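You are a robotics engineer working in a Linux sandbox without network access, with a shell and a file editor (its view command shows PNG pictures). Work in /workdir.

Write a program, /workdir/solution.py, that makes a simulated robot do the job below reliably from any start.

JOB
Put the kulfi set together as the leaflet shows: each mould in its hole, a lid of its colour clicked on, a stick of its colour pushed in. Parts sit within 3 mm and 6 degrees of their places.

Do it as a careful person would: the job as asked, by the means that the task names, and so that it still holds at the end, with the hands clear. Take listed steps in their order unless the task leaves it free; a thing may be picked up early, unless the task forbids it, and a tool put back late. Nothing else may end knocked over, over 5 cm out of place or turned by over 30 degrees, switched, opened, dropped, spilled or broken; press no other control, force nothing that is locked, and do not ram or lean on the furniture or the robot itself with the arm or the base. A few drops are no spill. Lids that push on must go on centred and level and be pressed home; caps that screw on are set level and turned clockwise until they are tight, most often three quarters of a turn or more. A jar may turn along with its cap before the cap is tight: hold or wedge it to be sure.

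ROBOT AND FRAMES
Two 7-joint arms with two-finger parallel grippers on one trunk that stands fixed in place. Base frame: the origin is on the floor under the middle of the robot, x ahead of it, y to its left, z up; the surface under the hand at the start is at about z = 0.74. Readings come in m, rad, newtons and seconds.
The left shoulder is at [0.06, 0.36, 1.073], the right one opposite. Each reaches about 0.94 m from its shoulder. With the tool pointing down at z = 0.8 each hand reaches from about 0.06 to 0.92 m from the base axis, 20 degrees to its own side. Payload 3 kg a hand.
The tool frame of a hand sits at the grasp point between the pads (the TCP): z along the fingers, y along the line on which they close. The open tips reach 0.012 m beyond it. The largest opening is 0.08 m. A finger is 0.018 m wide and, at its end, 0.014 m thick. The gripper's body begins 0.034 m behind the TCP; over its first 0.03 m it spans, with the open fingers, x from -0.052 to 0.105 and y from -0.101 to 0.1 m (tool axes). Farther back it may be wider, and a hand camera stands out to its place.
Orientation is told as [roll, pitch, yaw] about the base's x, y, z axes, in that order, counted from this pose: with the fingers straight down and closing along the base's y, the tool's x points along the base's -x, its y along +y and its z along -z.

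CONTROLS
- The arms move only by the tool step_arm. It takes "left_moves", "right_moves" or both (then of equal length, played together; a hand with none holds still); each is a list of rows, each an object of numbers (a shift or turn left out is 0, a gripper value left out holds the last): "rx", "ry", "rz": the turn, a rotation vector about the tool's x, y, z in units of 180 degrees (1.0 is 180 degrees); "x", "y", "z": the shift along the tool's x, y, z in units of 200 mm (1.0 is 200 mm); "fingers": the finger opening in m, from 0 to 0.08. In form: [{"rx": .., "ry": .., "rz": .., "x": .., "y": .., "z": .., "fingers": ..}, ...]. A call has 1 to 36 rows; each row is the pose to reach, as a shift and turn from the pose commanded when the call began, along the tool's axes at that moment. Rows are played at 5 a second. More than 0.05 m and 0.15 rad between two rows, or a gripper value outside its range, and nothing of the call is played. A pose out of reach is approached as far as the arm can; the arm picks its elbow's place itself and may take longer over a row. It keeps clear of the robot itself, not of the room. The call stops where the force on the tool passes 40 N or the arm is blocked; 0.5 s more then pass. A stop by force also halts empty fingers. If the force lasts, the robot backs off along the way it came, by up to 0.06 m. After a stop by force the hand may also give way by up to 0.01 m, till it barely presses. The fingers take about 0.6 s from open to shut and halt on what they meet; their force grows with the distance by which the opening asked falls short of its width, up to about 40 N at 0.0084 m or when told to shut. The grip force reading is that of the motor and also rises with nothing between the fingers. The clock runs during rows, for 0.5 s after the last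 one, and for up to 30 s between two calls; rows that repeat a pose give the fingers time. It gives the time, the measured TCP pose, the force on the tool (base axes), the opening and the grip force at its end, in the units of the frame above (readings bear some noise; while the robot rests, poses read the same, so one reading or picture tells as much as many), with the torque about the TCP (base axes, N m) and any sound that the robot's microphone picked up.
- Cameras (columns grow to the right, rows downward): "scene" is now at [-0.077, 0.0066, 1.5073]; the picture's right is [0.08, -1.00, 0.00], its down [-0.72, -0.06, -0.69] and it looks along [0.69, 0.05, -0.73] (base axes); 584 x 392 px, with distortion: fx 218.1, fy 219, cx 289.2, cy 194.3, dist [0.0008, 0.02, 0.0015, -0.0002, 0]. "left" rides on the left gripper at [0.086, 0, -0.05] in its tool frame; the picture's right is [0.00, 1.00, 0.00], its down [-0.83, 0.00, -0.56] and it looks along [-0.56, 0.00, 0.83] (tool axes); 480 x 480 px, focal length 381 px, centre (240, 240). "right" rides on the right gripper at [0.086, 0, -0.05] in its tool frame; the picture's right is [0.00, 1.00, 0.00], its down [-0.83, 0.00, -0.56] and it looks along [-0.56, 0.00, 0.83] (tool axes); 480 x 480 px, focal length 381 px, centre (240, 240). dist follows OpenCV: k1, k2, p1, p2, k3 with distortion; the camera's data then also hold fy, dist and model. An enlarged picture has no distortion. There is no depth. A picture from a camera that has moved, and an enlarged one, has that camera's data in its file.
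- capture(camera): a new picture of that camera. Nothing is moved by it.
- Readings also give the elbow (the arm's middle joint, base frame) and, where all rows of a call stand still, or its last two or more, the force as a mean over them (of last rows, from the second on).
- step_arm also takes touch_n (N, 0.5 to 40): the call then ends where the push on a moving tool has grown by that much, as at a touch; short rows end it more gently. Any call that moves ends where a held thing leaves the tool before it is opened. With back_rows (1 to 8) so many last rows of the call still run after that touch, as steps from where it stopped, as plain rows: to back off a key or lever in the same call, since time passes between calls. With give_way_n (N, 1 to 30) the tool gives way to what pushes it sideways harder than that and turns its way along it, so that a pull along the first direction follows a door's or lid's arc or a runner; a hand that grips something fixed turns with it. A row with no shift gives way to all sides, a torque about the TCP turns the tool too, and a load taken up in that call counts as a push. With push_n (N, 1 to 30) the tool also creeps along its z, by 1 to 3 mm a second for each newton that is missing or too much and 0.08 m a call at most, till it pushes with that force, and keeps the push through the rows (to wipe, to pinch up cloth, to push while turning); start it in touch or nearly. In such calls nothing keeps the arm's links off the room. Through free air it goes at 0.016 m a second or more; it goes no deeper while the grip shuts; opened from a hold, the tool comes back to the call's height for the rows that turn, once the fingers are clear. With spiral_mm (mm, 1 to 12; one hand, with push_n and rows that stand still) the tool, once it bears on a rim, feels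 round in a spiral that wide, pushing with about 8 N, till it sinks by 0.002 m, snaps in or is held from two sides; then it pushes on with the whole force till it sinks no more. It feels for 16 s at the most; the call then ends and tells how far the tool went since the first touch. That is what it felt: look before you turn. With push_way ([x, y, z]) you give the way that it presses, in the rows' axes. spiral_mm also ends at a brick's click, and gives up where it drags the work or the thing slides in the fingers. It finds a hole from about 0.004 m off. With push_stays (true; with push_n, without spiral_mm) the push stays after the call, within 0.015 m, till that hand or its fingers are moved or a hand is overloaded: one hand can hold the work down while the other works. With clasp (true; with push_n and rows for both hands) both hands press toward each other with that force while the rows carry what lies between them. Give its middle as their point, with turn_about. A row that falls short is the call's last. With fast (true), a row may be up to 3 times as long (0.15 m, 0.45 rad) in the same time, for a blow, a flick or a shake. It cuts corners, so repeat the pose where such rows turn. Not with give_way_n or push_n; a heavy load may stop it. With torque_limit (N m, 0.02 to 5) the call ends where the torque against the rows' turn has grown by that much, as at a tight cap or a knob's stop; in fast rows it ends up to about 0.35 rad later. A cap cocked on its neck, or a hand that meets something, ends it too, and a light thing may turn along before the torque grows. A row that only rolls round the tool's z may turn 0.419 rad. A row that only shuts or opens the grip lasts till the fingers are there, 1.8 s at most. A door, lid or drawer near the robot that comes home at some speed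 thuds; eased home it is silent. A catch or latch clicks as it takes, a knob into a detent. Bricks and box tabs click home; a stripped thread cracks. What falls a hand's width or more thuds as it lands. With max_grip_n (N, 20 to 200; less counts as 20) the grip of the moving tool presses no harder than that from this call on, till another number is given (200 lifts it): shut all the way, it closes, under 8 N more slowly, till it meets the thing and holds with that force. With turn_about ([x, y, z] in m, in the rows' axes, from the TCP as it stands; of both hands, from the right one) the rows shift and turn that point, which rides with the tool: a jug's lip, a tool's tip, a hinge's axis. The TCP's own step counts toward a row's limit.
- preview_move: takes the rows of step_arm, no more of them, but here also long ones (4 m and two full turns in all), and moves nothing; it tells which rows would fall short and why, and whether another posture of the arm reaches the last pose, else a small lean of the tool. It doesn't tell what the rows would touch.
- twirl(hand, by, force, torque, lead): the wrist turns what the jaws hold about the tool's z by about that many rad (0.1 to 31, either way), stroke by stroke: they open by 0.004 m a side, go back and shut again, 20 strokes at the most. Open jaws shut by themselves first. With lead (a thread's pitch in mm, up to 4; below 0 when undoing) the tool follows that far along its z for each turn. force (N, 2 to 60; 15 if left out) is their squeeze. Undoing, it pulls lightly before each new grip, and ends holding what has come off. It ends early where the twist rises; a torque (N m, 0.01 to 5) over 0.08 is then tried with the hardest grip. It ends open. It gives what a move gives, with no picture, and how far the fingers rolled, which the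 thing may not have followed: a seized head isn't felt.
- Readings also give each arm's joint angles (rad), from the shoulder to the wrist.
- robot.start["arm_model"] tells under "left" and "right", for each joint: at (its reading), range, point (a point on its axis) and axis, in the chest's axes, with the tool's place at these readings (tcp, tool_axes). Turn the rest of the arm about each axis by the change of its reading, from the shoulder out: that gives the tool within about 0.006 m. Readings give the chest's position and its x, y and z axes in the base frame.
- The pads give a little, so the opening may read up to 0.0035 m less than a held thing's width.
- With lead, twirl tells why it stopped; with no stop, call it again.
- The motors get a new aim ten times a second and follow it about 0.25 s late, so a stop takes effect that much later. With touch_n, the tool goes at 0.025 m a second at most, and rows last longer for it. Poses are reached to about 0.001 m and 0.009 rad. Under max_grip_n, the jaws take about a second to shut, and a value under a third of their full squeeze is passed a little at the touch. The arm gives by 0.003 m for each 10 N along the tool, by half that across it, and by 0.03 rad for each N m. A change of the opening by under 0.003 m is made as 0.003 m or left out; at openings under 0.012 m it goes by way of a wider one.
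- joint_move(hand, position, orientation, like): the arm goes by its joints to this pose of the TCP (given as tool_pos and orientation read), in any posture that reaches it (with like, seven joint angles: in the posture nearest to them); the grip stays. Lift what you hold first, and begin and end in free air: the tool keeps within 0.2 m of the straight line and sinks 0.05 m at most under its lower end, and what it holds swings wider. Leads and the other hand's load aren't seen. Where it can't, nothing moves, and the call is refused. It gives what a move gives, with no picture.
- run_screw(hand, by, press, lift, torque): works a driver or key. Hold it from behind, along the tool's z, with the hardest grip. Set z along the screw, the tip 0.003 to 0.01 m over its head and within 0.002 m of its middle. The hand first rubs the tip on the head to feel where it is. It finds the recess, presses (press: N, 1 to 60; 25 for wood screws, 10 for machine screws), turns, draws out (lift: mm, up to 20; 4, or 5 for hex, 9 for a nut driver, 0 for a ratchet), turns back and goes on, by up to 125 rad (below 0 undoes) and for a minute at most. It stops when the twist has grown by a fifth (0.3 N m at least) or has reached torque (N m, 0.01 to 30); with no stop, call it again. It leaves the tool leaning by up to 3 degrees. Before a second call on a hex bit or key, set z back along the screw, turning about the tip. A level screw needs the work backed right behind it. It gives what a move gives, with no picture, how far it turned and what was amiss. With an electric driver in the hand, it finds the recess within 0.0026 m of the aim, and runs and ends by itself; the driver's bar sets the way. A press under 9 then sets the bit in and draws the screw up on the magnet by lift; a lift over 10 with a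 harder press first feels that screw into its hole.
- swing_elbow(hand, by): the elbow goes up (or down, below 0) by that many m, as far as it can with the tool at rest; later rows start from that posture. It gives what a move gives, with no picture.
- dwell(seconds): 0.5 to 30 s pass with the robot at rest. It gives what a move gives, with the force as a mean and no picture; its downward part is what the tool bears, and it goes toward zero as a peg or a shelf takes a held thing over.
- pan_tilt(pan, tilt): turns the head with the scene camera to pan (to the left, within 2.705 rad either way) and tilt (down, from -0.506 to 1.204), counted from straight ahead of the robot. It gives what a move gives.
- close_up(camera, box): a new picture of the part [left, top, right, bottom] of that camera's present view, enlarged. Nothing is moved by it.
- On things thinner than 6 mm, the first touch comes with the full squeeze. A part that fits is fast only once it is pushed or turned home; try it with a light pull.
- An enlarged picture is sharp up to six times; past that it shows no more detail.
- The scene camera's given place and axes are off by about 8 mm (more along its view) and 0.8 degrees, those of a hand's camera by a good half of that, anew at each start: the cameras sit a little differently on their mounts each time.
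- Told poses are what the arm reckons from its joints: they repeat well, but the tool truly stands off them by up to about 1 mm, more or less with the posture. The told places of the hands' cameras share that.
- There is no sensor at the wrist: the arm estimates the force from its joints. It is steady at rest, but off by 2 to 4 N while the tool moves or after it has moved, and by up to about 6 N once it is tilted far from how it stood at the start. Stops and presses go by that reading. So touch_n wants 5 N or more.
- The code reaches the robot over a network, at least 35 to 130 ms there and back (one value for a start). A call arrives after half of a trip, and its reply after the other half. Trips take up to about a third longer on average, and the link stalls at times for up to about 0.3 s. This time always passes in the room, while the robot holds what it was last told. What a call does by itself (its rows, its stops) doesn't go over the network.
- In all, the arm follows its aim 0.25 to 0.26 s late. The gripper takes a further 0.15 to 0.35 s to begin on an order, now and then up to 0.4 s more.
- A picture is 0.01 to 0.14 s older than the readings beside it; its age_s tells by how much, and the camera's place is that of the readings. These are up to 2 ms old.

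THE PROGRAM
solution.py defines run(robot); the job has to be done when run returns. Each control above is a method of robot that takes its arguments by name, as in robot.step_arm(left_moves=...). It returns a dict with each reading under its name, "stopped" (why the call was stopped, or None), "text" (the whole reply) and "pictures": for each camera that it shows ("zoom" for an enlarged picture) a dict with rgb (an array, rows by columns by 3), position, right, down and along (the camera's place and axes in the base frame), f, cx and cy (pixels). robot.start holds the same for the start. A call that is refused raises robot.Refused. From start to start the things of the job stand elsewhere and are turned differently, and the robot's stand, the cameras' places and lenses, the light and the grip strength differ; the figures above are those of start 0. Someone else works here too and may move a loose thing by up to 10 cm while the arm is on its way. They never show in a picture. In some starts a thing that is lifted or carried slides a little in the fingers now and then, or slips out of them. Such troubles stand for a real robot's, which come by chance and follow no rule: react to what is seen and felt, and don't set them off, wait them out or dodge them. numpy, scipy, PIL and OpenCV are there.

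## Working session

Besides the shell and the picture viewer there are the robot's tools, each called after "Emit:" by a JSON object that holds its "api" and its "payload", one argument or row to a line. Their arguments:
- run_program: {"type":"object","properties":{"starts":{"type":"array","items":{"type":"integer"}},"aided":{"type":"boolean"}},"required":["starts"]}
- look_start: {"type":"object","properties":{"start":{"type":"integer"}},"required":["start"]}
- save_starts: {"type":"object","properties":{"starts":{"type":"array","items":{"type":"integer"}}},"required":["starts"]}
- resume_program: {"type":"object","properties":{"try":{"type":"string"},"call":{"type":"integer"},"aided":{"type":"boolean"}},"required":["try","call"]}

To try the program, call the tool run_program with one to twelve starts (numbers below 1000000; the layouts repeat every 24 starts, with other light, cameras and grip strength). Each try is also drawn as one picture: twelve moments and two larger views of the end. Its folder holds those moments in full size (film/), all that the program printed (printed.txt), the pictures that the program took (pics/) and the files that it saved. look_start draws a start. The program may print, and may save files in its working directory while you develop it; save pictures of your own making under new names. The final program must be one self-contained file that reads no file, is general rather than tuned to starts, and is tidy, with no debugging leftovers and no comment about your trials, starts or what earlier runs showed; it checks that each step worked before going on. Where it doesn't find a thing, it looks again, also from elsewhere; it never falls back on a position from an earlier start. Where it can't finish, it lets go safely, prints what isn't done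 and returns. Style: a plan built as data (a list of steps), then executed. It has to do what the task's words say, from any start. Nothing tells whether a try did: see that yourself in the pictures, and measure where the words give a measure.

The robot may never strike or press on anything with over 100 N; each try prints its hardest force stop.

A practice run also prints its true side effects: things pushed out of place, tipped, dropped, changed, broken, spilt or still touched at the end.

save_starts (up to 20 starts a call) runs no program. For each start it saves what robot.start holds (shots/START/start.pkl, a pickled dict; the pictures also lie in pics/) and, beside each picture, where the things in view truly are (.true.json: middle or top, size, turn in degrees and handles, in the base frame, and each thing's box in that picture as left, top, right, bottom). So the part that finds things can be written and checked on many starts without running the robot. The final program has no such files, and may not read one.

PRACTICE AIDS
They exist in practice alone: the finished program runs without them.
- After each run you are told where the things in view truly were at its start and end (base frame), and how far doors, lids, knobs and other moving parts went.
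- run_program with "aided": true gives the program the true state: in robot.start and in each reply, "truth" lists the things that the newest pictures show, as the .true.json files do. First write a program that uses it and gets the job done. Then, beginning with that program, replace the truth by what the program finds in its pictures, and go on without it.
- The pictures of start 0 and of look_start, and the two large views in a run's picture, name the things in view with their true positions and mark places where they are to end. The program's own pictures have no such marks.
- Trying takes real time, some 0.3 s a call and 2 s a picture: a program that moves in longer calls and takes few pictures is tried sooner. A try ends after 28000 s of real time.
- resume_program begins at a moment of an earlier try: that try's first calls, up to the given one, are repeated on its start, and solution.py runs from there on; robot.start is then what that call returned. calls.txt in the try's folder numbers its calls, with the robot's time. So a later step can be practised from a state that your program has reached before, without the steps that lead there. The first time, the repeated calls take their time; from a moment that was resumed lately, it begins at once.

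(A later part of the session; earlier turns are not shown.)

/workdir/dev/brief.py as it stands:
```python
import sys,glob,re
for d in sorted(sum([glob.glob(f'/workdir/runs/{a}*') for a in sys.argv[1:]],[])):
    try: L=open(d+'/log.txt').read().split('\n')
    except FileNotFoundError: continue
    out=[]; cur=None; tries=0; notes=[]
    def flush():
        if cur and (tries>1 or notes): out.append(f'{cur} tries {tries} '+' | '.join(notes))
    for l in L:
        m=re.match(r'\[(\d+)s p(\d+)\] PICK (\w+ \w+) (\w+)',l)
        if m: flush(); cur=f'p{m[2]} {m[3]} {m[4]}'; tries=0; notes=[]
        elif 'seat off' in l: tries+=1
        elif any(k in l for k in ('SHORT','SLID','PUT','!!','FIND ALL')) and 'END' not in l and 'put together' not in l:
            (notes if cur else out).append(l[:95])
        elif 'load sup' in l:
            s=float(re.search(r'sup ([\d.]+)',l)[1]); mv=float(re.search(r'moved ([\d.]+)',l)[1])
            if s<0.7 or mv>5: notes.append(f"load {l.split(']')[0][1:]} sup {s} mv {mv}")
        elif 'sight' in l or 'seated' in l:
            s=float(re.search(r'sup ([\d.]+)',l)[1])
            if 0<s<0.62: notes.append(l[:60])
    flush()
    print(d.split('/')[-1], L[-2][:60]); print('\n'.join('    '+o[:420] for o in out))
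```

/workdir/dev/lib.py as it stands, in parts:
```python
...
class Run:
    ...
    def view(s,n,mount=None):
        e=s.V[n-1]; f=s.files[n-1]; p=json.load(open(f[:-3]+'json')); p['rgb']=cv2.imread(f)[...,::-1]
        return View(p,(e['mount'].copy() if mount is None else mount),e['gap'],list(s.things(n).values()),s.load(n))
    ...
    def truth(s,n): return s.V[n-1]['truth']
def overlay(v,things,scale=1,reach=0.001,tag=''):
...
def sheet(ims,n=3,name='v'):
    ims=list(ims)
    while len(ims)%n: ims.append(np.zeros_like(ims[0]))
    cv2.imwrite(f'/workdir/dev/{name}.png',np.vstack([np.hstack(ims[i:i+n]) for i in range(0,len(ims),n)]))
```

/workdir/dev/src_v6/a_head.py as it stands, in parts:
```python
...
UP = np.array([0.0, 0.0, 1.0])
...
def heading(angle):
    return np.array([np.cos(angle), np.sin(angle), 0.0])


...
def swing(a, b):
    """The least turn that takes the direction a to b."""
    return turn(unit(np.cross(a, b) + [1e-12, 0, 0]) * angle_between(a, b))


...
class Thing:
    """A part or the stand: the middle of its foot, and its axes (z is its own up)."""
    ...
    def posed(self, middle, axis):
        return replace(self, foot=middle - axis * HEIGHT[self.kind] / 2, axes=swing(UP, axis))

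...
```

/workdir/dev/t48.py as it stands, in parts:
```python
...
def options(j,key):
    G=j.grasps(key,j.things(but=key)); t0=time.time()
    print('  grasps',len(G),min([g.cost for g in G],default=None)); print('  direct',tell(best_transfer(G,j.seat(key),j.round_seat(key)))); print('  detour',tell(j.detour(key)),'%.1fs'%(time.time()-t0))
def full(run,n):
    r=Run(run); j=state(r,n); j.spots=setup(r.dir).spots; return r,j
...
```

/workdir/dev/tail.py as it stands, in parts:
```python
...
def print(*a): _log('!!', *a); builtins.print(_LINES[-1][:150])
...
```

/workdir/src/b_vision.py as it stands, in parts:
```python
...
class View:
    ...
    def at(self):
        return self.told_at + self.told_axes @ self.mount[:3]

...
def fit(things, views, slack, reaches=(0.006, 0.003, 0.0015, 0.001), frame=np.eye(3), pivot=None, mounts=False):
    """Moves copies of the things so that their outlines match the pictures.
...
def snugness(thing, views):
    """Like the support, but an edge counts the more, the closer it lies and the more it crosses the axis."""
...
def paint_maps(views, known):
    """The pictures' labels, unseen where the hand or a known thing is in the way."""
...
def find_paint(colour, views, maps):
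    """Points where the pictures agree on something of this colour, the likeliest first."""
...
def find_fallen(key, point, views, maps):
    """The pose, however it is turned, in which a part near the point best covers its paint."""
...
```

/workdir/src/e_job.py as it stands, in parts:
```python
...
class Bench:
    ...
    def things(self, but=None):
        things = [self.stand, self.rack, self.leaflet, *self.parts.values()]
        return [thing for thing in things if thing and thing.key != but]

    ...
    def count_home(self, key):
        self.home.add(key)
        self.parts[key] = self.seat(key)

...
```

```bash
cd /workdir; cp -r src dev/src_v7; python dev/brief.py 031 | cut -c1-330; grep -n "40 N\|passes\|force" runs/031_start66/log.txt | head
```

```text
031_start65 [1269s p292] !! END cpu 171 home 11
    [90s p24] FIND ALL
    p27 green lid left tries 0 [149s p31]  PUT cost 1.02 [524.2 460.  740. ] lean 0 yaw -30 tilt -5 | [155s p31] !! CHAOS drop green lid [559.5 168.1 866.7] | [157s p31] !! clear the room round the stand: the green lid slipped out of the fingers | [198s p43] FIND ALL
    p85 green lid right tries 0 [428s p89] !! CHAOS drop green lid [639.1  47.5 884.8] | [431s p89] !! fit the green lid: the green lid slipped out of the fingers | [470s p101] FIND ALL | [496s p107]    seated sup 0.10 [ 1.   1.1 -0.5] lean 0.1 | [519s p113] !! SEARCH ('lid', 'green') ('sup 0.85 lean 15', array([615.1, -21.7, 75
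    p177 blue lid right tries 1 [847s p184] !! fit the green lid: found no way to bring the green lid to its seat | [887s p196] FIND ALL | [913s p202] !! fit the green lid: found no way to bring the green lid to its seat | [955s p214] FIND ALL | [981s p220] !! fit the green lid: found no way to bring the green lid to its seat | 
031_start66 [1348s p320] !! END cpu 208 home 11
    [86s p24] FIND ALL
    p69 green lid right tries 0 [332s p73] !! CHAOS drop green lid [691.2 -19.9 903.7] | [335s p73] !! fit the green lid: the green lid slipped out of the fingers | [373s p85] FIND ALL | [393s p91]    seated sup 0.02 [ 0. -0.  0.] lean 0.0
    p91 green lid right tries 0 [406s p92]    sight green lid sup 0.60 shift [0.3 0.2 0.5] e | [413s p93] !! fit the green lid: the green lid lies the other way up | [453s p105] FIND ALL | [473s p111] !! fit the green lid: found no way to bring the green lid to its seat | [516s p123] FIND ALL
    p143 purple lid right tries 0 [640s p147] !! CHAOS drop purple lid [719.1 -82.3 889.3] | [643s p147] !! fit the purple lid: the purple lid slipped out of the fingers | [682s p159] FIND ALL | [702s p165]    seated sup 0.04 [ 0.  -0.5 -1.8] lean 0.5
    p165 purple lid right tries 0 [732s p169] !! CHAOS drop purple lid [718.1 -82.2 867.1] | [735s p169] !! fit the purple lid: the purple lid slipped out of the fingers | [773s p181] FIND ALL | [794s p187]    seated sup 0.04 [-0.1 -0.6 -1.5] lean 0.7
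    p194 pink lid right tries 3 
    p205 blue lid right tries 1 [926s p212] !! fit the green lid: found no way to bring the green lid to its seat | [967s p224] FIND ALL | [987s p230] !! fit the green lid: found no way to bring the green lid to its seat | [1030s p242] FIND ALL | [1054s p248] !! fit the green lid: found no way to bring the green lid to its seat 
031_start67 [1251s p298] !! END cpu 170 home 11
    [87s p24] FIND ALL
    p76 yellow lid right tries 0 [368s p80] !! CHAOS drop yellow lid [ 768.2 -202.2  884.8] | [370s p80] !! fit the yellow lid: the yellow lid slipped out of the fingers | [409s p92] FIND ALL | [429s p98]    seated sup 0.03 [-0.4 -0.5  0.4] lean 0.1
    p119 pink lid right tries 0 [572s p123] !! CHAOS drop pink lid [606.5 -77.  895.4] | [575s p123] !! fit the pink lid: the pink lid slipped out of the fingers | [615s p135] FIND ALL | [636s p141]    seated sup 0.39 [-2.9  0.9 -1.8] lean 2.9 | [666s p147] !! SEARCH ('lid', 'pink') ('sup 0.87 lean 61', array([599.1, -85.9, 765.
    p183 blue lid right tries 1 [848s p190] !! fit the pink lid: found no way to bring the pink lid to its seat | [887s p202] FIND ALL | [907s p208] !! fit the pink lid: found no way to bring the pink lid to its seat | [947s p220] FIND ALL | [972s p226] !! fit the pink lid: found no way to bring the pink lid to its seat | [1013s
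031_start68 [1850s p475] !! END cpu 218 home 6
    [84s p24] FIND ALL
    p24 yellow lid right tries 0 [121s p28]  PUT cost 1.07 [ 579.7 -300.   740. ] lean 0 yaw 50 tilt 11
    p40 yellow mould left tries 0 [208s p41] !! fit the yellow mould: the yellow mould is not where it was | [246s p53] FIND ALL
    p101 yellow lid right tries 0 [476s p105] !! CHAOS drop yellow lid [671.6 -93.  894. ] | [478s p105] !! fit the yellow lid: the yellow lid slipped out of the fingers | [515s p117] FIND ALL | [535s p123]    seated sup 0.12 [ 3.1  0.7 -0.9] lean 0.6
    p123 yellow lid right tries 0 [565s p127] !! CHAOS drop yellow lid [723.3  -5.6 903.2] | [567s p127] !! fit the yellow lid: the yellow lid slipped out of the fingers | [605s p139] FIND ALL | [625s p145]    seated sup 0.20 [ 1.1 -2.2  2.9] lean 1.4 | [625s p145]    seated sup 0.40 [ 0.1  1.2 -0.7] lean 1.2 | [698s p163] !! SE
031_start69 [1397s p307] !! END cpu 198 home 18
    [84s p24] FIND ALL
    p24 yellow lid right tries 0 [115s p28]  PUT cost 1.00 [ 761.3 -420.   740. ] lean 0 yaw 40 tilt 1
    p30 green lid right tries 0 [151s p34]  PUT cost 1.00 [ 701.3 -300.   740. ] lean 0 yaw 50 tilt 0
    p36 pink lid right tries 0 [179s p38] !! draw the stand into reach: the pink lid is not where it was | [216s p50] FIND ALL
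    p50 pink lid right tries 0 [240s p54]  PUT cost 1.00 [ 621.3 -420.   740. ] lean 0 yaw 40 tilt 0 | [244s p54] !! CHAOS drop pink lid [ 690.4 -191.8  867.2] | [246s p54] !! draw the stand into reach: the pink lid slipped out of the fingers | [285s p66] FIND ALL
    p66 pink lid right tries 0 [302s p67] !! draw the stand into reach: the pink lid lies the other way up | [339s p79] FIND ALL
    p79 red lid right tries 0 [366s p83]  PUT cost 1.00 [ 621.3 -420.   740. ] lean 0 yaw 40 tilt -0 | [372s p83] !! CHAOS drop red lid [ 630.9 -335.6  865.4] | [375s p83] !! draw the stand into reach: the red lid slipped out of the fingers | [412s p95] FIND ALL
    p140 green lid right tries 0 [665s p144] !! CHAOS drop green lid [ 699.1 -223.6  880.3] | [668s p144] !! fit the green lid: the green lid slipped out of the fingers | [708s p156] FIND ALL | [732s p162]    seated sup 0.05 [ 0.3  0.1 -3.3] lean 0.9 | [732s p162]    seated sup 0.01 [0. 0. 0.] lean 0.0 | [732s p162]    seated su
    p162 green lid right tries 0 [744s p163] !! fit the green lid: the green lid lies the other way up | [782s p175] FIND ALL | [808s p181] !! fit the green lid: found no way to bring the green lid to its seat | [858s p193] FIND ALL
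    p227 blue lid right tries 1 [1062s p234] !! fit the green lid: found no way to bring the green lid to its seat | [1105s p246] FIND ALL | [1130s p252]    seated sup 0.01 [ 0. -0.  0.] lean 0.0
031_start70 [1126s p247] !! END cpu 150 home 18
    [80s p24] FIND ALL
    p41 red mould right tries 0 [205s p43] !! fit the red mould: the red mould is not where it was | [243s p55] FIND ALL
    p96 yellow lid right tries 0 [451s p100] !! CHAOS drop yellow lid [ 633.3 -214.5  888.8] | [454s p100] !! fit the yellow lid: the yellow lid slipped out of the fingers | [492s p112] FIND ALL | [516s p118]    seated sup 0.08 [-0.1  0.  -1. ] lean 0.5
    p118 yellow lid right tries 2 
    p127 red lid right tries 0 [583s p131] !! CHAOS drop red lid [ 738.8 -214.2  887. ] | [585s p131] !! fit the red lid: the red lid slipped out of the fingers | [628s p143] FIND ALL | [654s p149]    seated sup 0.05 [0. 0. 0.] lean 0.0
    p156 purple lid right tries 0 [712s p160] !! CHAOS drop purple lid [ 718.2 -183.6  883.3] | [715s p160] !! fit the purple lid: the purple lid slipped out of the fingers | [752s p172] FIND ALL | [784s p178]    seated sup 0.05 [ 0.6 -0.5  3.7] lean 0.0
031_start71 [1959s p476] !! END cpu 264 home 10
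    [88s p24] FIND ALL
    p69 green lid right tries 0 [352s p73] !! CHAOS drop green lid [738.5 -73.8 904.9] | [355s p73] !! fit the green lid: the green lid slipped out of the fingers | [393s p85] FIND ALL | [413s p91]    seated sup 0.35 [-2.  -2.2 -2.7] lean 0.7
    p91 green lid right tries 0 [429s p92] !! fit the green lid: the green lid lies the other way up | [468s p104] FIND ALL | [488s p110] !! fit the green lid: found no way to bring the green lid to its seat | [530s p122] FIND ALL
    p135 red lid left tries 0 [628s p139] !! CHAOS drop red lid [699.3 -16.4 891.8] | [631s p139] !! fit the red lid: the red lid slipped out of the fingers | [669s p151] FIND ALL | [694s p157]    seated sup 0.23 [ 2.2 -2.8 -1.9] lean 1.7 | [723s p163] !! SEARCH ('lid', 'red') ('sup 0.68 lean 148', array([722.4, -41.6, 810.9]), 
    p206 pink lid right tries 0 [914s p210] !! CHAOS drop pink lid [ 619.8 -284.6  874. ] | [917s p210] !! fit the pink lid: the pink lid slipped out of the fingers | [956s p222] FIND ALL | [976s p228]    seated sup 0.30 [ 0.4  2.1 -2.1] lean 0.6
    p235 blue lid right tries 1 [1052s p242] !! fit the green lid: found no way to bring the green lid to its seat | [1093s p254] FIND ALL | [1113s p260] !! fit the green lid: found no way to bring the green lid to its seat | [1154s p272] FIND ALL | [1179s p278] !! fit the green lid: found no way to bring the green lid to its se
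031_start72 [959s p209] !! END cpu 139 home 18
    [84s p24] FIND ALL
    p76 yellow lid left tries 3 
    p86 red lid right tries 0 [414s p90] !! CHAOS drop red lid [ 649.7 -133.2  872. ] | [417s p90] !! fit the red lid: the red lid slipped out of the fingers | [454s p102] FIND ALL | [474s p108]    seated sup 0.36 [-1.9  2.6 -3.6] lean 2.1
    p108 red lid right tries 3 
    p125 pink lid left tries 0 [591s p129] !! CHAOS drop pink lid [609.4 -24.7 886.3] | [593s p129] !! fit the pink lid: the pink lid slipped out of the fingers | [631s p141] FIND ALL | [656s p147]    seated sup 0.07 [1.1 0.2 1.1] lean 0.1
74:[287s p65]    stop stopped in row 1 (left hand): the force on the tool passed its limit at 40 N (the readings are from after the stop); the commanded pose is now the measured one None heard None z 0.8138 F [0.1, -1.1, 0.9] gap 0.0391
```

```bash
cd /workdir; sed -n 60,82p runs/031_start66/log.txt | cut -c1-260; grep -n "stopped\|40 N" runs/031_start66/calls.txt | head; grep -l "passed its limit" runs/0[12]*/log.txt runs/03*/log.txt
```

```text
[252s p57]    sight pink mould sup 0.97 shift [-0.6  0.3  0.6] err[-1.5 -0.1  0.7]
[254s p58]    sight pink mould sup 0.96 shift [-0.4  0.2  0.1] err[-1.9  0.1  0.8]
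[258s p59]    load sup 0.94 moved 0.6 foot [ 0.3  0.4 71.9] axis [ 0.2 -0.2] err[-1.6 -0.8  0.5]
[258s p59]  INSERT cost 0.00 [626.4  62.6 748. ] yaw -50 tilt -0
[263s p60]    load sup 0.93 moved 0.1 foot [ 0.2  0.3 71.9] axis [ 0.3 -0.1] err[-0.6  0.5 -0. ]
[263s p60]    seat off [0.  0.  0.8] 
[272s p61]    stop touch 7.0 heard None z 0.8208 F [0.1, 0.5, -0.2] gap 0.0391
[272s p61]    servo hover [0.2 0.5 0.1] end [ 0.5 -0. ]
[274s p61]    stop touch 10 heard None z 0.8208 F [0.0, 0.2, 0.1] gap 0.0391
[276s p62]    seated sup 0.96 [0.1 0.2 0.1] lean 0.5
[276s p62] PICK blue mould left cost 0.00 w 42 at [784.  457.2 740. ] lean 0 yaw -40 tilt -0
[280s p63]    sight blue mould sup 0.95 shift [-0.   0.5  0. ] err[-1.1 -0.3  0. ]
[283s p64]    sight blue mould sup 0.97 shift [-0.5  0.4  0.2] err[-1.6  0.1  0.2]
[285s p65]    sight blue mould sup 0.96 shift [ 0.1 -0.2  0.4] err[-1.5 -0.1  0.6]
[287s p65]    stop stopped in row 1 (left hand): the force on the tool passed its limit at 40 N (the readings are from after the stop); the commanded pose is now the measured one None heard None z 0.8138 F [0.1, -1.1, 0.9] gap 0.0391
[288s p66]    load sup 0.94 moved 1.5 foot [-0.5  2.  72.7] axis [ 0.3 -1.5] err[-1.  -0.7  0.5]
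[288s p66]  INSERT cost 0.00 [620.2 132.3 748. ] yaw -50 tilt -0
[293s p67]    load sup 0.93 moved 0.1 foot [-0.5  1.9 72.7] axis [ 0.3 -1.4] err[-0.5  0.1  0.6]
[293s p67]    seat off [0.  0.  0.6] 
[302s p68]    stop touch 7.0 heard None z 0.8217 F [1.0, -0.4, -0.2] gap 0.0387
[302s p68]    servo hover [ 0.1  0.9 -0.2] end [ 0.5 -0.8]
[304s p68]    stop touch 10 heard None z 0.8217 F [0.5, -0.1, 0.7] gap 0.0387
[306s p69]    seated sup 0.96 [-0.1 -0.1  0. ] lean 0.3
runs/016_start5/log.txt
runs/023_start21/log.txt
runs/031_start66/log.txt
```

```bash
cd /workdir; grep -B4 -A2 "passed its limit" runs/016_start5/log.txt runs/023_start21/log.txt | cut -c1-250; sed -n 1,5p runs/031_start66/calls.txt; awk '$0 ~ /28[3-8]\./' runs/031_start66/calls.txt | head -20
```

```text
runs/016_start5/log.txt-[284s p62]    seat off [0.  0.  0.7] 
runs/016_start5/log.txt-[284s p62]  INSERT cost 0.28 [735.2  42.5 748. ] yaw -130 tilt -10
runs/016_start5/log.txt-[290s p63]    load sup 0.80 moved 0.0 foot [-10.6   1.1  64.2] axis [10.2 -1. ] err[-0.2 -0.2  4.2]
runs/016_start5/log.txt-[290s p63]    seat off [ 0.  -0.   0.6] 
runs/016_start5/log.txt:[293s p63]    stop stopped in row 1 (left hand): the force on the tool passed its limit at 41 N (the readings are from after the stop); the commanded pose is now the measured one None heard None z 0.8794 F [-2.6, 0.2, 7.1] gap
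runs/016_start5/log.txt:[293s p63] !! fit the blue mould: the left hand stopped in row 1 (left hand): the force on the tool passed its limit at 41 N (the readings are from after the stop); the commanded pose is now the measured one
runs/016_start5/log.txt-[298s p63]    stop  None heard thud z 1.1457 F [1.5, 0.8, -1.5] gap 0.0378
runs/016_start5/log.txt-[327s p73] FIND ALL
--
runs/023_start21/log.txt-[243s p57]    sight yellow lid sup 0.95 shift [ 0.3 -0.  -0.4] err[ 1.6 -0.2  1.5]
runs/023_start21/log.txt-[246s p58]    load sup 0.92 moved 0.6 foot [ 0.9  0.2 11.6] axis [-0.5 -0.2] err[0.6 0.2 1.2]
runs/023_start21/log.txt-[246s p58]  PUT cost 1.00 [ 701.5 -300.   740. ] lean 0 yaw 50 tilt 1
runs/023_start21/log.txt-[251s p59]    load sup 0.92 moved 0.1 foot [ 0.9  0.2 11.7] axis [-0.4 -0.3] err[ 1.2 -0.   1.1]
runs/023_start21/log.txt:[258s p59]    stop stopped in row 4 (right hand): the force on the tool passed its limit at 40 N (the readings are from after the stop); the commanded pose is now the measured one 7.0 heard None z 0.7527 F [0.4, 0.2, 1.1] gap
runs/023_start21/log.txt-[261s p60]    sight yellow lid sup 0.94 shift [-0.   0.5  1.8] err[0.5 0.5 1.8]
runs/023_start21/log.txt-[261s p60] STAND [827.4 118.6 740. ] -6 shift [-150. -180.    0.] twist 80 ['green lid', 'pink lid']
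1 3.0 s step_arm
2 5.7 s step_arm
3 5.8 s capture
4 8.3 s step_arm
5 8.4 s capture
161 283.1 s step_arm
162 283.1 s capture
163 285.3 s step_arm
164 285.4 s capture
165 286.7 s step_arm
166 288.4 s step_arm
167 288.4 s capture
725 1284.3 s step_arm
726 1284.5 s capture
727 1287.1 s step_arm
728 1287.2 s capture
```

```bash
cd /workdir; cat > dev/t49.py <<'E'
exec(open('/workdir/dev/lib.py').read())
ims=[]
for run,ns in (('031_start65',(110,112)),('031_start66',(92,)),('031_start67',(144,146)),('031_start68',(159,161)),('031_start71',(92,160))):
    r=Run(run)
    for n in ns: ims.append(overlay(r.view(n),[],tag=f'{run} {n}'))
sheet(ims)
E
python dev/t49.py
```

```text
(no output)
```

View /workdir/dev/v.png

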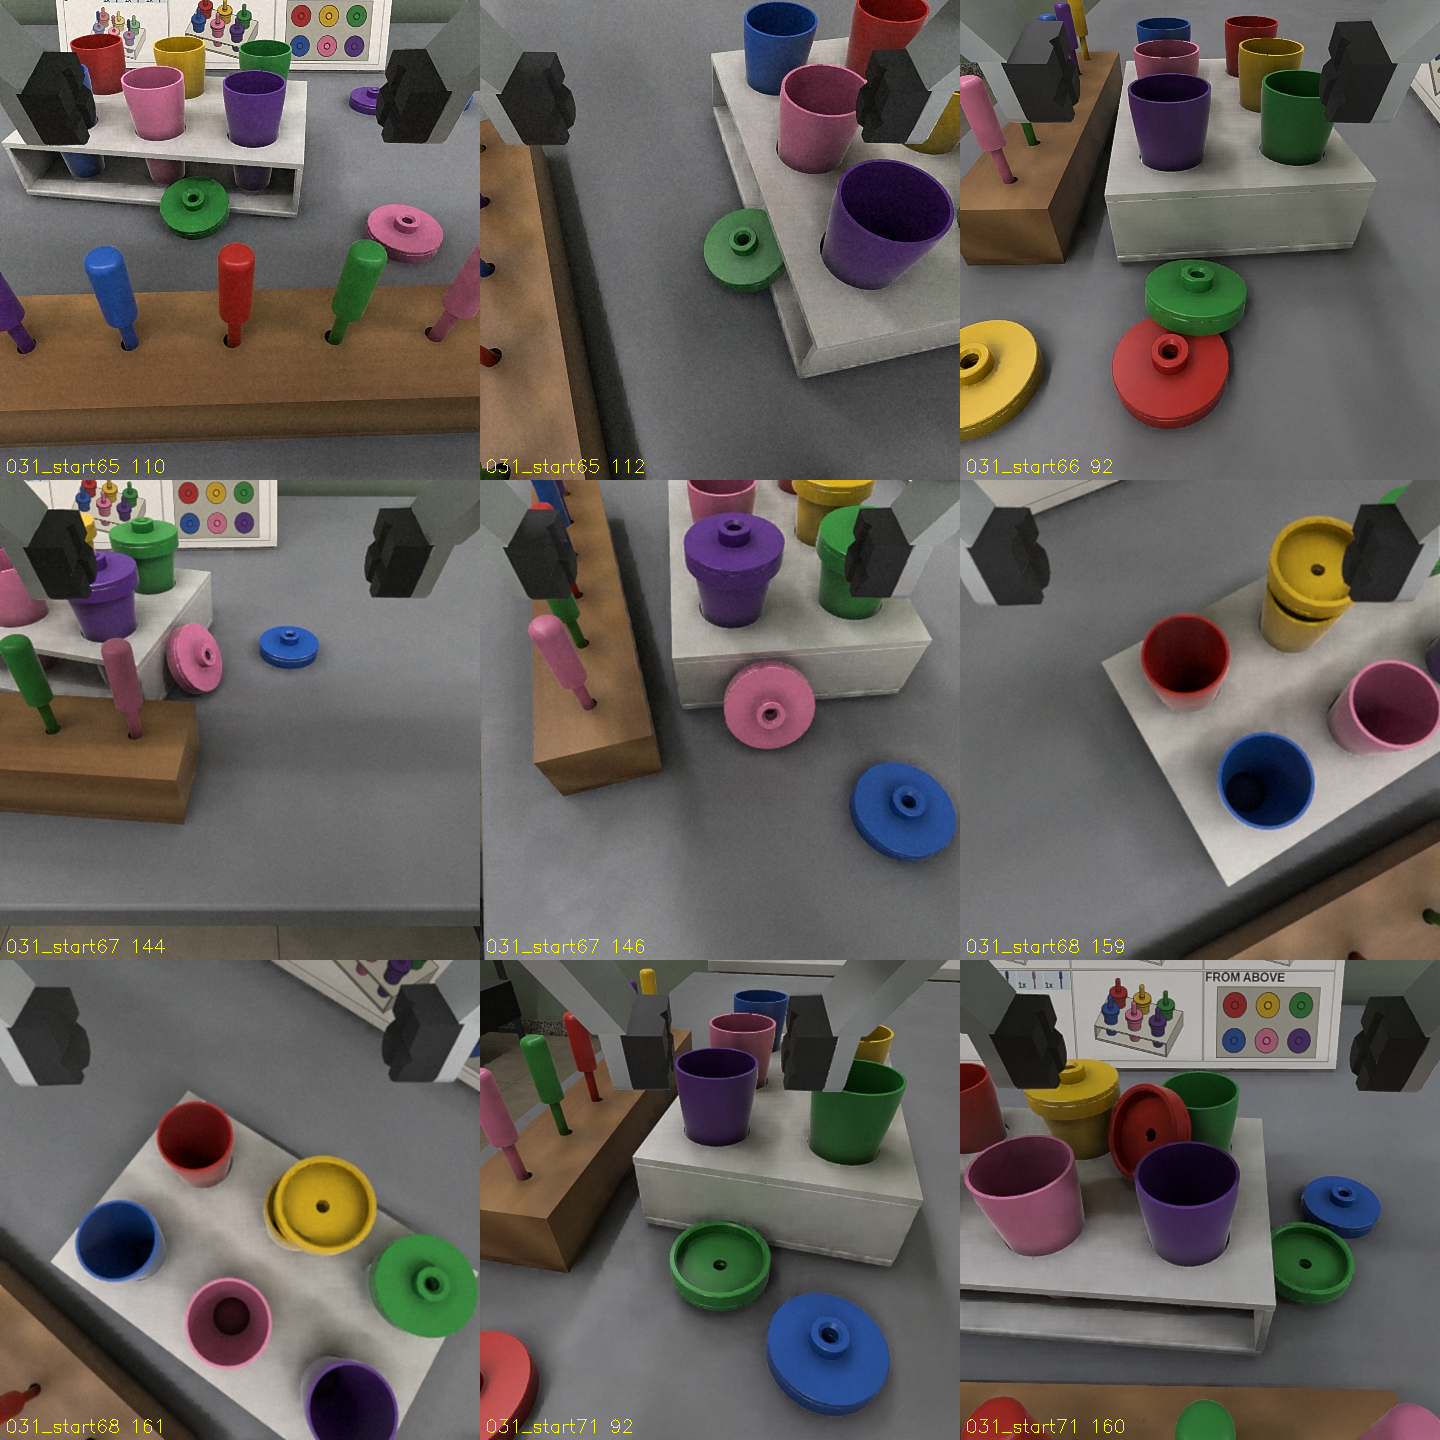

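```bash
cd /workdir; cat dev/t24.py; cat > dev/t50.py <<'E'
exec(open('/workdir/dev/t48.py').read().split("if __name__")[0])
CASES=(('031_start65',113,('lid','green')),('031_start67',147,('lid','pink')),('031_start68',163,('lid','yellow')),('031_start71',163,('lid','red')))
if __name__=='__main__':
  for run,n,key in CASES:
    r,j=full(run,n); close=[r.view(k) for k in range(n-5,n+1)]
    if run.endswith('68'): j.count_home(('mould','yellow'))
    j.parts.pop(key,None)
    t=next((r.truth(k).get(f'{key[1]} {key[0]}') for k in range(n-5,n+1) if r.truth(k).get(f'{key[1]} {key[0]}')),None); print(run,t)
    p=r.things(n+1)[f'{key[1]} {key[0]}'].middle
    for scene in ([],j.things()):
        for v in close: v.scene=scene
        q=find_fallen(key,p,close,paint_maps(close,j.things())); print('  ',q and (q.middle*1e3,q.axis,np.degrees(q.lean),q.support))
    j.parts[key]=q; options(j,key)
E
python dev/t50.py
```

```text
# offline dry run of the planning on the things of earlier runs
exec(open('/workdir/dev/lib.py').read())
class FakeRobot:
    start={f'{s}_{k}':v for s,y in(('left',.5),('right',-.5)) for k,v in(('orientation',[0,0,0]),('tool_pos',[.4,y,1.1]),('finger_gap',.08),('joint angles',[0]*7))}
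    class Refused(Exception): pass
class Dry(Job):
    def pick(s,g):
        s.log.append(f'pick {g.load.name} {g.cost:.1f}'+('b' if g.width<0.02 and g.load.kind=='lid' else '')); g.hand.load=g.load; g.hand.width=g.width; g.hand.pose=g.pose; s.parts.pop(g.load.key)
    def put_down(s,t):
        s.log.append(f'PUT {t.cost:.1f}'); t.grasp.hand.load=None; s.parts[t.goal.key]=t.goal
    def insert(s,t):
        s.log.append(f'ins {t.cost:.1f}'); t.grasp.hand.load=None; s.parts[t.goal.key]=s.seat(t.goal.key); s.home.add(t.goal.key)
    def travel(s,*a): raise StopIteration
def setup(d):
    T=[Thing(**t) for t in pickle.load(open(d+'/things.pkl','rb'))]
    j=Dry(FakeRobot()); j.log=[]; j.stand,j.rack,j.leaflet=T[:3]; j.parts={t.key:t for t in T[3:]}; j.colours=['red','yellow','green','blue','pink','purple']
    r=Run(os.path.basename(d)); M=r.mounts(); n0=next(e['n'] for e in r.V if np.any(e['mount']))
    far=[r.view(e['n'],M[e['side']]) for e in r.V[:n0]]; j.spots=find_spots([v for v in far if v.at[2]>1.19],j.things())
    return j
_psg=plan_stand_grasp
def plan_stand_grasp(stand,shift,twist,hands,things):
    r=_psg(stand,shift,twist,hands,things); LAST[:]=[shift,twist]; return r
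LAST=[]
def dry(j):
    for step in make_plan(j.colours)[:-1]:
        try: step.action(j,*step.part)
        except StopIteration:
            j.set_stand(replace(j.stand,foot=j.stand.foot+LAST[0],axes=turn(UP*LAST[1])@j.stand.axes)); j.face_stand(); j.log.append('STAND')
        except Trouble as t: j.log.append('!!!!'+str(t)); break
    out=[]
    for k,l in enumerate(j.log):
        if l.startswith(('PUT','!!')): out.append(j.log[k-1]+' '+l)
        elif l=='STAND': out.append(l)
        elif l.startswith('ins') and max(float(l.split()[1]),float(j.log[k-1].split()[-1].strip('b')))>0.8: out.append(j.log[k-1]+' '+l)
    return out
seen={}
for d in sorted(glob.glob('/workdir/runs/*')):
    if os.path.exists(d+'/things.pkl') and os.path.exists(d+'/views.pkl'): seen[int(d.split('start')[1])%24]=d
if __name__=='__main__':
  for s,d in sorted(seen.items()):
    if sys.argv[1:] and str(s) not in sys.argv[1:]: continue
    t0=time.time(); j=setup(d); print(s,dry(j),'%.0fs'%(time.time()-t0),flush=True)Traceback (most recent call last):
  File "/workdir/dev/t50.py", line 1, in <module>
    exec(open('/workdir/dev/t48.py').read().split("if __name__")[0])
    ~~~~^^^^^^^^^^^^^^^^^^^^^^^^^^^^^^^^^^^^^^^^^^^^^^^^^^^^^^^^^^^^
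  File "<string>", line 2
    exec(open('/workdir/dev/t47.py').read().split("
                                                  ^
SyntaxError: unterminated string literal (detected at line 2)
```

```bash
cd /workdir; python - <<'E'
a=open('dev/t24.py').read().split('seen={}')[0]
b=open('dev/t47.py').read().split("if __name__")[0].split('\n',1)[1]
c=open('dev/t48.py').read().rsplit("if __name__",1)[0].split('\n',2)[2]
open('dev/lib2.py','w').write(a+b+c)
s=open('dev/t50.py').read().split('\n',1)[1]
open('dev/t50.py','w').write("exec(open('/workdir/dev/lib2.py').read())\n"+s)
E
python dev/t50.py
```

```text
031_start65 {'name': 'green lid', 'centre': [0.616, -0.023, 0.755], 'size': [0.05, 0.05, 0.018], 'yaw': 125.0, 'tilt': 15, 'foot_top_z': [0.737, 0.773]}
   (array([615.07, -21.66, 755.14]), array([-0.26,  0.03,  0.97]), np.float64(15.078628213477165), np.float64(0.8492597577388964))
   (array([615.  , -21.62, 755.2 ]), array([-0.27,  0.03,  0.96]), np.float64(15.782807382031919), np.float64(0.9755639097744361))
  grasps 0 None
  direct None
  detour None 0.1s
031_start67 None
   (array([599.07, -85.91, 765.16]), array([-0.3 , -0.82,  0.48]), np.float64(61.02519551605315), np.float64(0.8712715855572999))
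   (array([599.08, -85.89, 765.17]), array([-0.3 , -0.82,  0.49]), np.float64(60.970391185736204), np.float64(0.935374149659864))
  grasps 0 None
  direct None
  detour None 0.1s
031_start68 {'name': 'yellow lid', 'centre': [0.72, 0.002, 0.83], 'size': [0.05, 0.05, 0.018], 'yaw': -28.0, 'tilt': 180, 'foot_top_z': [0.821, 0.839]}Traceback (most recent call last):
  File "/workdir/dev/t50.py", line 9, in <module>
    p=r.things(n+1)[f'{key[1]} {key[0]}'].middle
      ~~~~~~~~~~~~~^^^^^^^^^^^^^^^^^^^^^^
KeyError: 'yellow lid'
```

```bash
cd /workdir; grep -n "SEARCH" runs/031_start68/log.txt runs/031_start71/log.txt | cut -c1-250 | head; sed -n '/p139/,/p200/p' runs/031_start68/log.txt | cut -c1-200 | head -40
```

```text
runs/031_start68/log.txt:143:[698s p163] !! SEARCH ('mould', 'yellow') None
runs/031_start68/log.txt:144:[770s p181] !! SEARCH ('lid', 'yellow') None
runs/031_start68/log.txt:156:[912s p217] !! SEARCH ('mould', 'yellow') None
runs/031_start68/log.txt:157:[931s p223] !! SEARCH ('lid', 'yellow') ('sup 0.63 lean 159', array([720.7,   3. , 827.5]), 'err[ 0.7  1.  -2.5]', 180)
runs/031_start68/log.txt:168:[1056s p259] !! SEARCH ('mould', 'yellow') None
runs/031_start68/log.txt:180:[1193s p295] !! SEARCH ('mould', 'yellow') None
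runs/031_start68/log.txt:192:[1331s p331] !! SEARCH ('mould', 'yellow') None
runs/031_start68/log.txt:203:[1451s p367] !! SEARCH ('mould', 'yellow') None
runs/031_start68/log.txt:214:[1591s p403] !! SEARCH ('mould', 'yellow') None
runs/031_start68/log.txt:226:[1724s p439] !! SEARCH ('mould', 'yellow') None
[605s p139] FIND ALL
[625s p145]    seated sup 0.20 [ 1.1 -2.2  2.9] lean 1.4
[625s p145]    seated sup 0.92 [-0.7 -0.2 -0.3] lean 0.4
[625s p145]    seated sup 0.99 [-0.3  0.7 -0.6] lean 0.5
[625s p145]    seated sup 0.40 [ 0.1  1.2 -0.7] lean 1.2
[625s p145]    seated sup 0.99 [ 0.1  0.  -0.6] lean 0.5
[625s p145]    seated sup 0.98 [-0.   1.4 -0.5] lean 0.7
[625s p145]    seated sup 0.99 [ 0.  -0.4 -0.4] lean 0.6
[698s p163] !! SEARCH ('mould', 'yellow') None
[770s p181] !! SEARCH ('lid', 'yellow') None
[770s p181]    found; weak [] missing [('mould', 'yellow'), ('lid', 'yellow')] home 6
[770s p181] !! fit the yellow mould: the yellow mould is not in sight
[807s p193] FIND ALL
[831s p199]    seated sup 0.25 [-0.3  0.8  0.2] lean 0.6
[831s p199]    seated sup 0.92 [-0.6 -0.2 -0. ] lean 0.4
[831s p199]    seated sup 0.99 [-0.3  0.8 -0.3] lean 0.5
[831s p199]    seated sup 0.41 [-0.1  0.8 -0.4] lean 0.9
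[831s p199]    seated sup 0.99 [-0.1  0.1 -0.3] lean 0.4
[831s p199]    seated sup 0.99 [-0.4  1.6 -0. ] lean 0.7
[831s p199]    seated sup 0.99 [-0.1  0.  -0.1] lean 0.4
[858s p205]    unwind left [0.237, -0.826, -0.641, 2.519, -0.469, 1.365, -0.127]
[912s p217] !! SEARCH ('mould', 'yellow') None
[931s p223] !! SEARCH ('lid', 'yellow') ('sup 0.63 lean 159', array([720.7,   3. , 827.5]), 'err[ 0.7  1.  -2.5]', 180)
[931s p223]    found; weak [('yellow lid', 0.63)] missing [('mould', 'yellow')] home 6
[931s p223] !! fit the yellow mould: the yellow mould is not in sight
[974s p235] FIND ALL
[979s p235]    unwind right [-1.063, -0.707, 0.414, 2.538, 0.269, 1.279, -0.819]
[999s p241]    seated sup 0.95 [-0.6 -0.3 -0. ] lean 0.6
[999s p241]    seated sup 0.99 [-0.2  0.9 -0.4] lean 0.4
[999s p241]    seated sup 0.41 [-0.1  1.1 -0.6] lean 1.2
[999s p241]    seated sup 0.99 [ 0.2 -0.1 -0.4] lean 0.5
[999s p241]    seated sup 0.98 [-0.1  1.7 -0.2] lean 0.9
[999s p241]    seated sup 0.99 [ 0.  -0.4 -0.2] lean 0.5
[1056s p259] !! SEARCH ('mould', 'yellow') None
[1056s p259]    found; weak [] missing [('mould', 'yellow')] home 6
[1056s p259] !! fit the yellow mould: the yellow mould is not in sight
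[1076s p265]    unwind left [0.115, -0.78, -0.555, 2.534, -0.394, 1.323, -0.199]
[1094s p271] FIND ALL
[1118s p277]    seated sup 0.93 [-0.8 -0.4 -0.1] lean 0.2
[1118s p277]    seated sup 0.99 [-0.4  0.6 -0.3] lean 0.6
```

```bash
cd /workdir; cat > dev/t50.py <<'E'
exec(open('/workdir/dev/lib2.py').read())
# run, first far view, last close view
CASES=(('031_start65',90,113,('lid','green')),('031_start67',124,147,('lid','pink')),('031_start68',128,145,('lid','yellow')),('031_start68',128,223,('lid','yellow')),('031_start71',140,163,('lid','red')),
 ('031_start66',74,91,('lid','green')),('031_start71',74,91,('lid','green')))
def case(run,a,n,key):
    r,j=full(run,a); close=[r.view(k) for k in range(n-5,n+1)]; far=[r.view(k) for k in range(a,a+12)]
    j.parts.pop(key,None)
    t=next((r.truth(k).get(f'{key[1]} {key[0]}') for k in range(n-5,n+1) if r.truth(k).get(f'{key[1]} {key[0]}')),None); print(run,t and (t['centre'],t.get('tilt')))
    return r,j,far,close
if __name__=='__main__':
  for run,a,n,key in CASES:
    r,j,far,close=case(run,a,n,key)
    P=find_paint(key[1],far,paint_maps(far,j.things())); print('  ',np.array(P)*1e3)
    for scene in ([],j.things()):
        for v in close: v.scene=scene
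        q=find_fallen(key,P[0],close,paint_maps(close,j.things())); print('  ',q and (q.middle*1e3,q.axis,round(np.degrees(q.lean)),round(q.support,2)))
    j.parts[key]=q; options(j,key)
E
python dev/t50.py
```

```text
031_start65 ([0.616, -0.023, 0.755], 15)
   [[630. -26. 746.]
 [600. -20. 762.]
 [622.   4. 770.]]
   (array([615.05, -21.65, 755.14]), array([-0.26,  0.03,  0.97]), 15, np.float64(0.85))
   (array([614.93, -21.61, 755.25]), array([-0.28,  0.04,  0.96]), 16, np.float64(0.97))
  grasps 0 None
  direct None
  detour None 0.1s
031_start67 None
   [[602. -82. 754.]
 [604. -52. 746.]
 [630. -70. 746.]]
   (array([599.05, -85.9 , 765.19]), array([-0.3 , -0.82,  0.48]), 61, np.float64(0.87))
   (array([599.07, -85.89, 765.16]), array([-0.3 , -0.82,  0.49]), 61, np.float64(0.93))
  grasps 0 None
  direct None
  detour None 0.1s
031_start68 ([0.72, 0.002, 0.83], 180)
   [[738. -24. 802.]
 [710. -12. 858.]
 [736.   6. 842.]]
   (array([725.8 ,  -1.2 , 822.49]), array([ 0.23, -0.5 , -0.83]), 146, np.float64(0.58))
   (array([725.3 ,  -1.35, 823.21]), array([ 0.2 , -0.49, -0.85]), 148, np.float64(0.68))
  grasps 73 0.34919900585506
  direct None
  detour None 3.6s
031_start68 ([0.72, 0.002, 0.83], 180)
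   [[738. -24. 802.]
 [710. -12. 858.]
 [736.   6. 842.]]
   (array([722.33,   1.25, 837.03]), array([0., 0., 1.]), 0, np.float64(0.64))
   (array([722.36,   1.17, 837.04]), array([0.01, 0.  , 1.  ]), 0, np.float64(0.89))
  grasps 91 0.0888033366879152
  direct left cost 0.1 (grasp 0.1 m0.007 yaw -60 tilt -0 z 0.8417) -> [0.72 0.01 0.82] lean 0 yaw -50 tilt 0
  detour left cost 1.1 (grasp 0.1 m0.007 yaw -60 tilt -0 z 0.8417) -> [ 0.52 -0.24  0.74] lean 0 yaw -100 tilt 0 1.8s
031_start71 ([0.722, -0.042, 0.812], 120)
   [[722. -40. 810.]
 [746. -60. 754.]
 [750. -28. 762.]]
   (array([722.42, -41.63, 810.86]), array([ 0.47, -0.26, -0.85]), 148, np.float64(0.68))
   (array([722.51, -41.84, 810.87]), array([ 0.47, -0.32, -0.82]), 145, np.float64(0.69))
  grasps 0 None
  direct None
  detour None 0.1s
031_start66 ([0.647, -0.078, 0.755], 15)
   [[ 654.  -78.  746.]
 [ 616.  -58.  850.]
 [ 634. -102.  794.]]
   (array([646.14, -80.64, 751.58]), array([-0.08,  0.25,  0.96]), 15, np.float64(0.56))
   (array([646.29, -80.53, 751.54]), array([-0.06,  0.28,  0.96]), 16, np.float64(0.8))
  grasps 0 None
  direct None
  detour None 0.1s
031_start71 ([0.687, -0.127, 0.749], 180)
   [[ 694. -130.  746.]
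 [ 672. -108.  810.]
 [ 644.  -96.  858.]]
   (array([ 688.63, -127.9 ,  756.38]), array([-0.03,  0.08,  1.  ]), 5, np.float64(0.52))
   (array([ 688.64, -127.78,  756.43]), array([-0.03,  0.07,  1.  ]), 5, np.float64(0.75))
  grasps 30 1.3646778924123
  direct right cost 1.6 (grasp 1.4 m0.007 yaw 100 tilt 15 z 0.7612) -> [ 0.74 -0.07  0.82] lean 0 yaw 50 tilt 19
  detour right cost 2.6 (grasp 1.4 m0.007 yaw 100 tilt 15 z 0.7612) -> [ 0.58 -0.52  0.74] lean 0 yaw 30 tilt 19 1.1s
```

```bash
cd /workdir; cat > dev/t51.py <<'E'
exec(open('/workdir/dev/t50.py').read().split("if __name__=='__main__':\n  for")[0])
ims=[]
for run,a,n,key in CASES[2:]:
    r,j,far,close=case(run,a,n,key)
    t=next((r.truth(k).get(f'{key[1]} {key[0]}') for k in range(n-5,n+1) if r.truth(k).get(f'{key[1]} {key[0]}')),None)
    lean=np.radians(t['tilt']); 
    for scene in ([],j.things()):
        for v in close: v.scene=scene
        G=[Thing(*key,UP).posed(np.array(t['centre']),heading(y)*np.sin(lean)+UP*np.cos(lean)) for y in np.linspace(0,2*np.pi,12 if t['tilt']<179 else 1,endpoint=False)]
        G=fit(G,close,[0.002,0.002,0.002,0.1,0.1,0.1],(0.004,0.003,0.0015,0.001)); q=max(G,key=lambda g:g.support)
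        fl=fit([replace(q,foot=q.at(0.0114),axes=swing(UP,-q.axis))],close,[0.002,0.002,0.002,0.1,0.1,0.1],(0.003,0.0015,0.001))[0]
        print('   true-seeded',q.middle*1e3,q.axis,round(np.degrees(q.lean)),'sup %.2f snug %.2f'%(q.support,snugness(q,close)),'flipped %.2f %.2f'%(fl.support,snugness(fl,close)))
    if n!=145: ims+=[overlay(v,[q],tag=f'{run} {n}') for v in close[1:4]]
sheet(ims)
E
python dev/t51.py
```

```text
031_start68 ([0.72, 0.002, 0.83], 180)
   true-seeded [722.39   1.52 828.7 ] [ 0.07 -0.02 -1.  ] 176 sup 0.83 snug 0.50 flipped 0.63 0.50
   true-seeded [722.29   1.46 829.23] [ 0.02  0.   -1.  ] 179 sup 0.99 snug 0.68 flipped 0.87 0.75
031_start68 ([0.72, 0.002, 0.83], 180)
   true-seeded [722.3    1.35 829.34] [ 0.03 -0.01 -1.  ] 178 sup 0.85 snug 0.56 flipped 0.64 0.48
   true-seeded [722.3    1.29 829.53] [ 0.01  0.01 -1.  ] 179 sup 0.99 snug 0.66 flipped 0.88 0.74
031_start71 ([0.722, -0.042, 0.812], 120)
   true-seeded [722.56 -42.55 812.42] [ 0.6  -0.6  -0.52] 121 sup 0.98 snug 0.75 flipped 0.85 0.70
   true-seeded [722.56 -42.55 812.42] [ 0.6  -0.6  -0.52] 121 sup 0.98 snug 0.75 flipped 0.85 0.70
031_start66 ([0.647, -0.078, 0.755], 15)
   true-seeded [646.3  -79.38 754.16] [0.07 0.25 0.97] 15 sup 0.67 snug 0.62 flipped 0.39 0.40
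   true-seeded [646.3  -79.39 754.16] [0.07 0.25 0.97] 15 sup 0.92 snug 0.80 flipped 0.58 0.55
031_start71 ([0.687, -0.127, 0.749], 180)
   true-seeded [ 688.89 -128.74  749.  ] [ 0.05 -0.06 -1.  ] 176 sup 0.54 snug 0.33 flipped 0.52 0.40
   true-seeded [ 688.87 -128.88  749.22] [ 0.05 -0.03 -1.  ] 177 sup 0.84 snug 0.56 flipped 0.72 0.57
```

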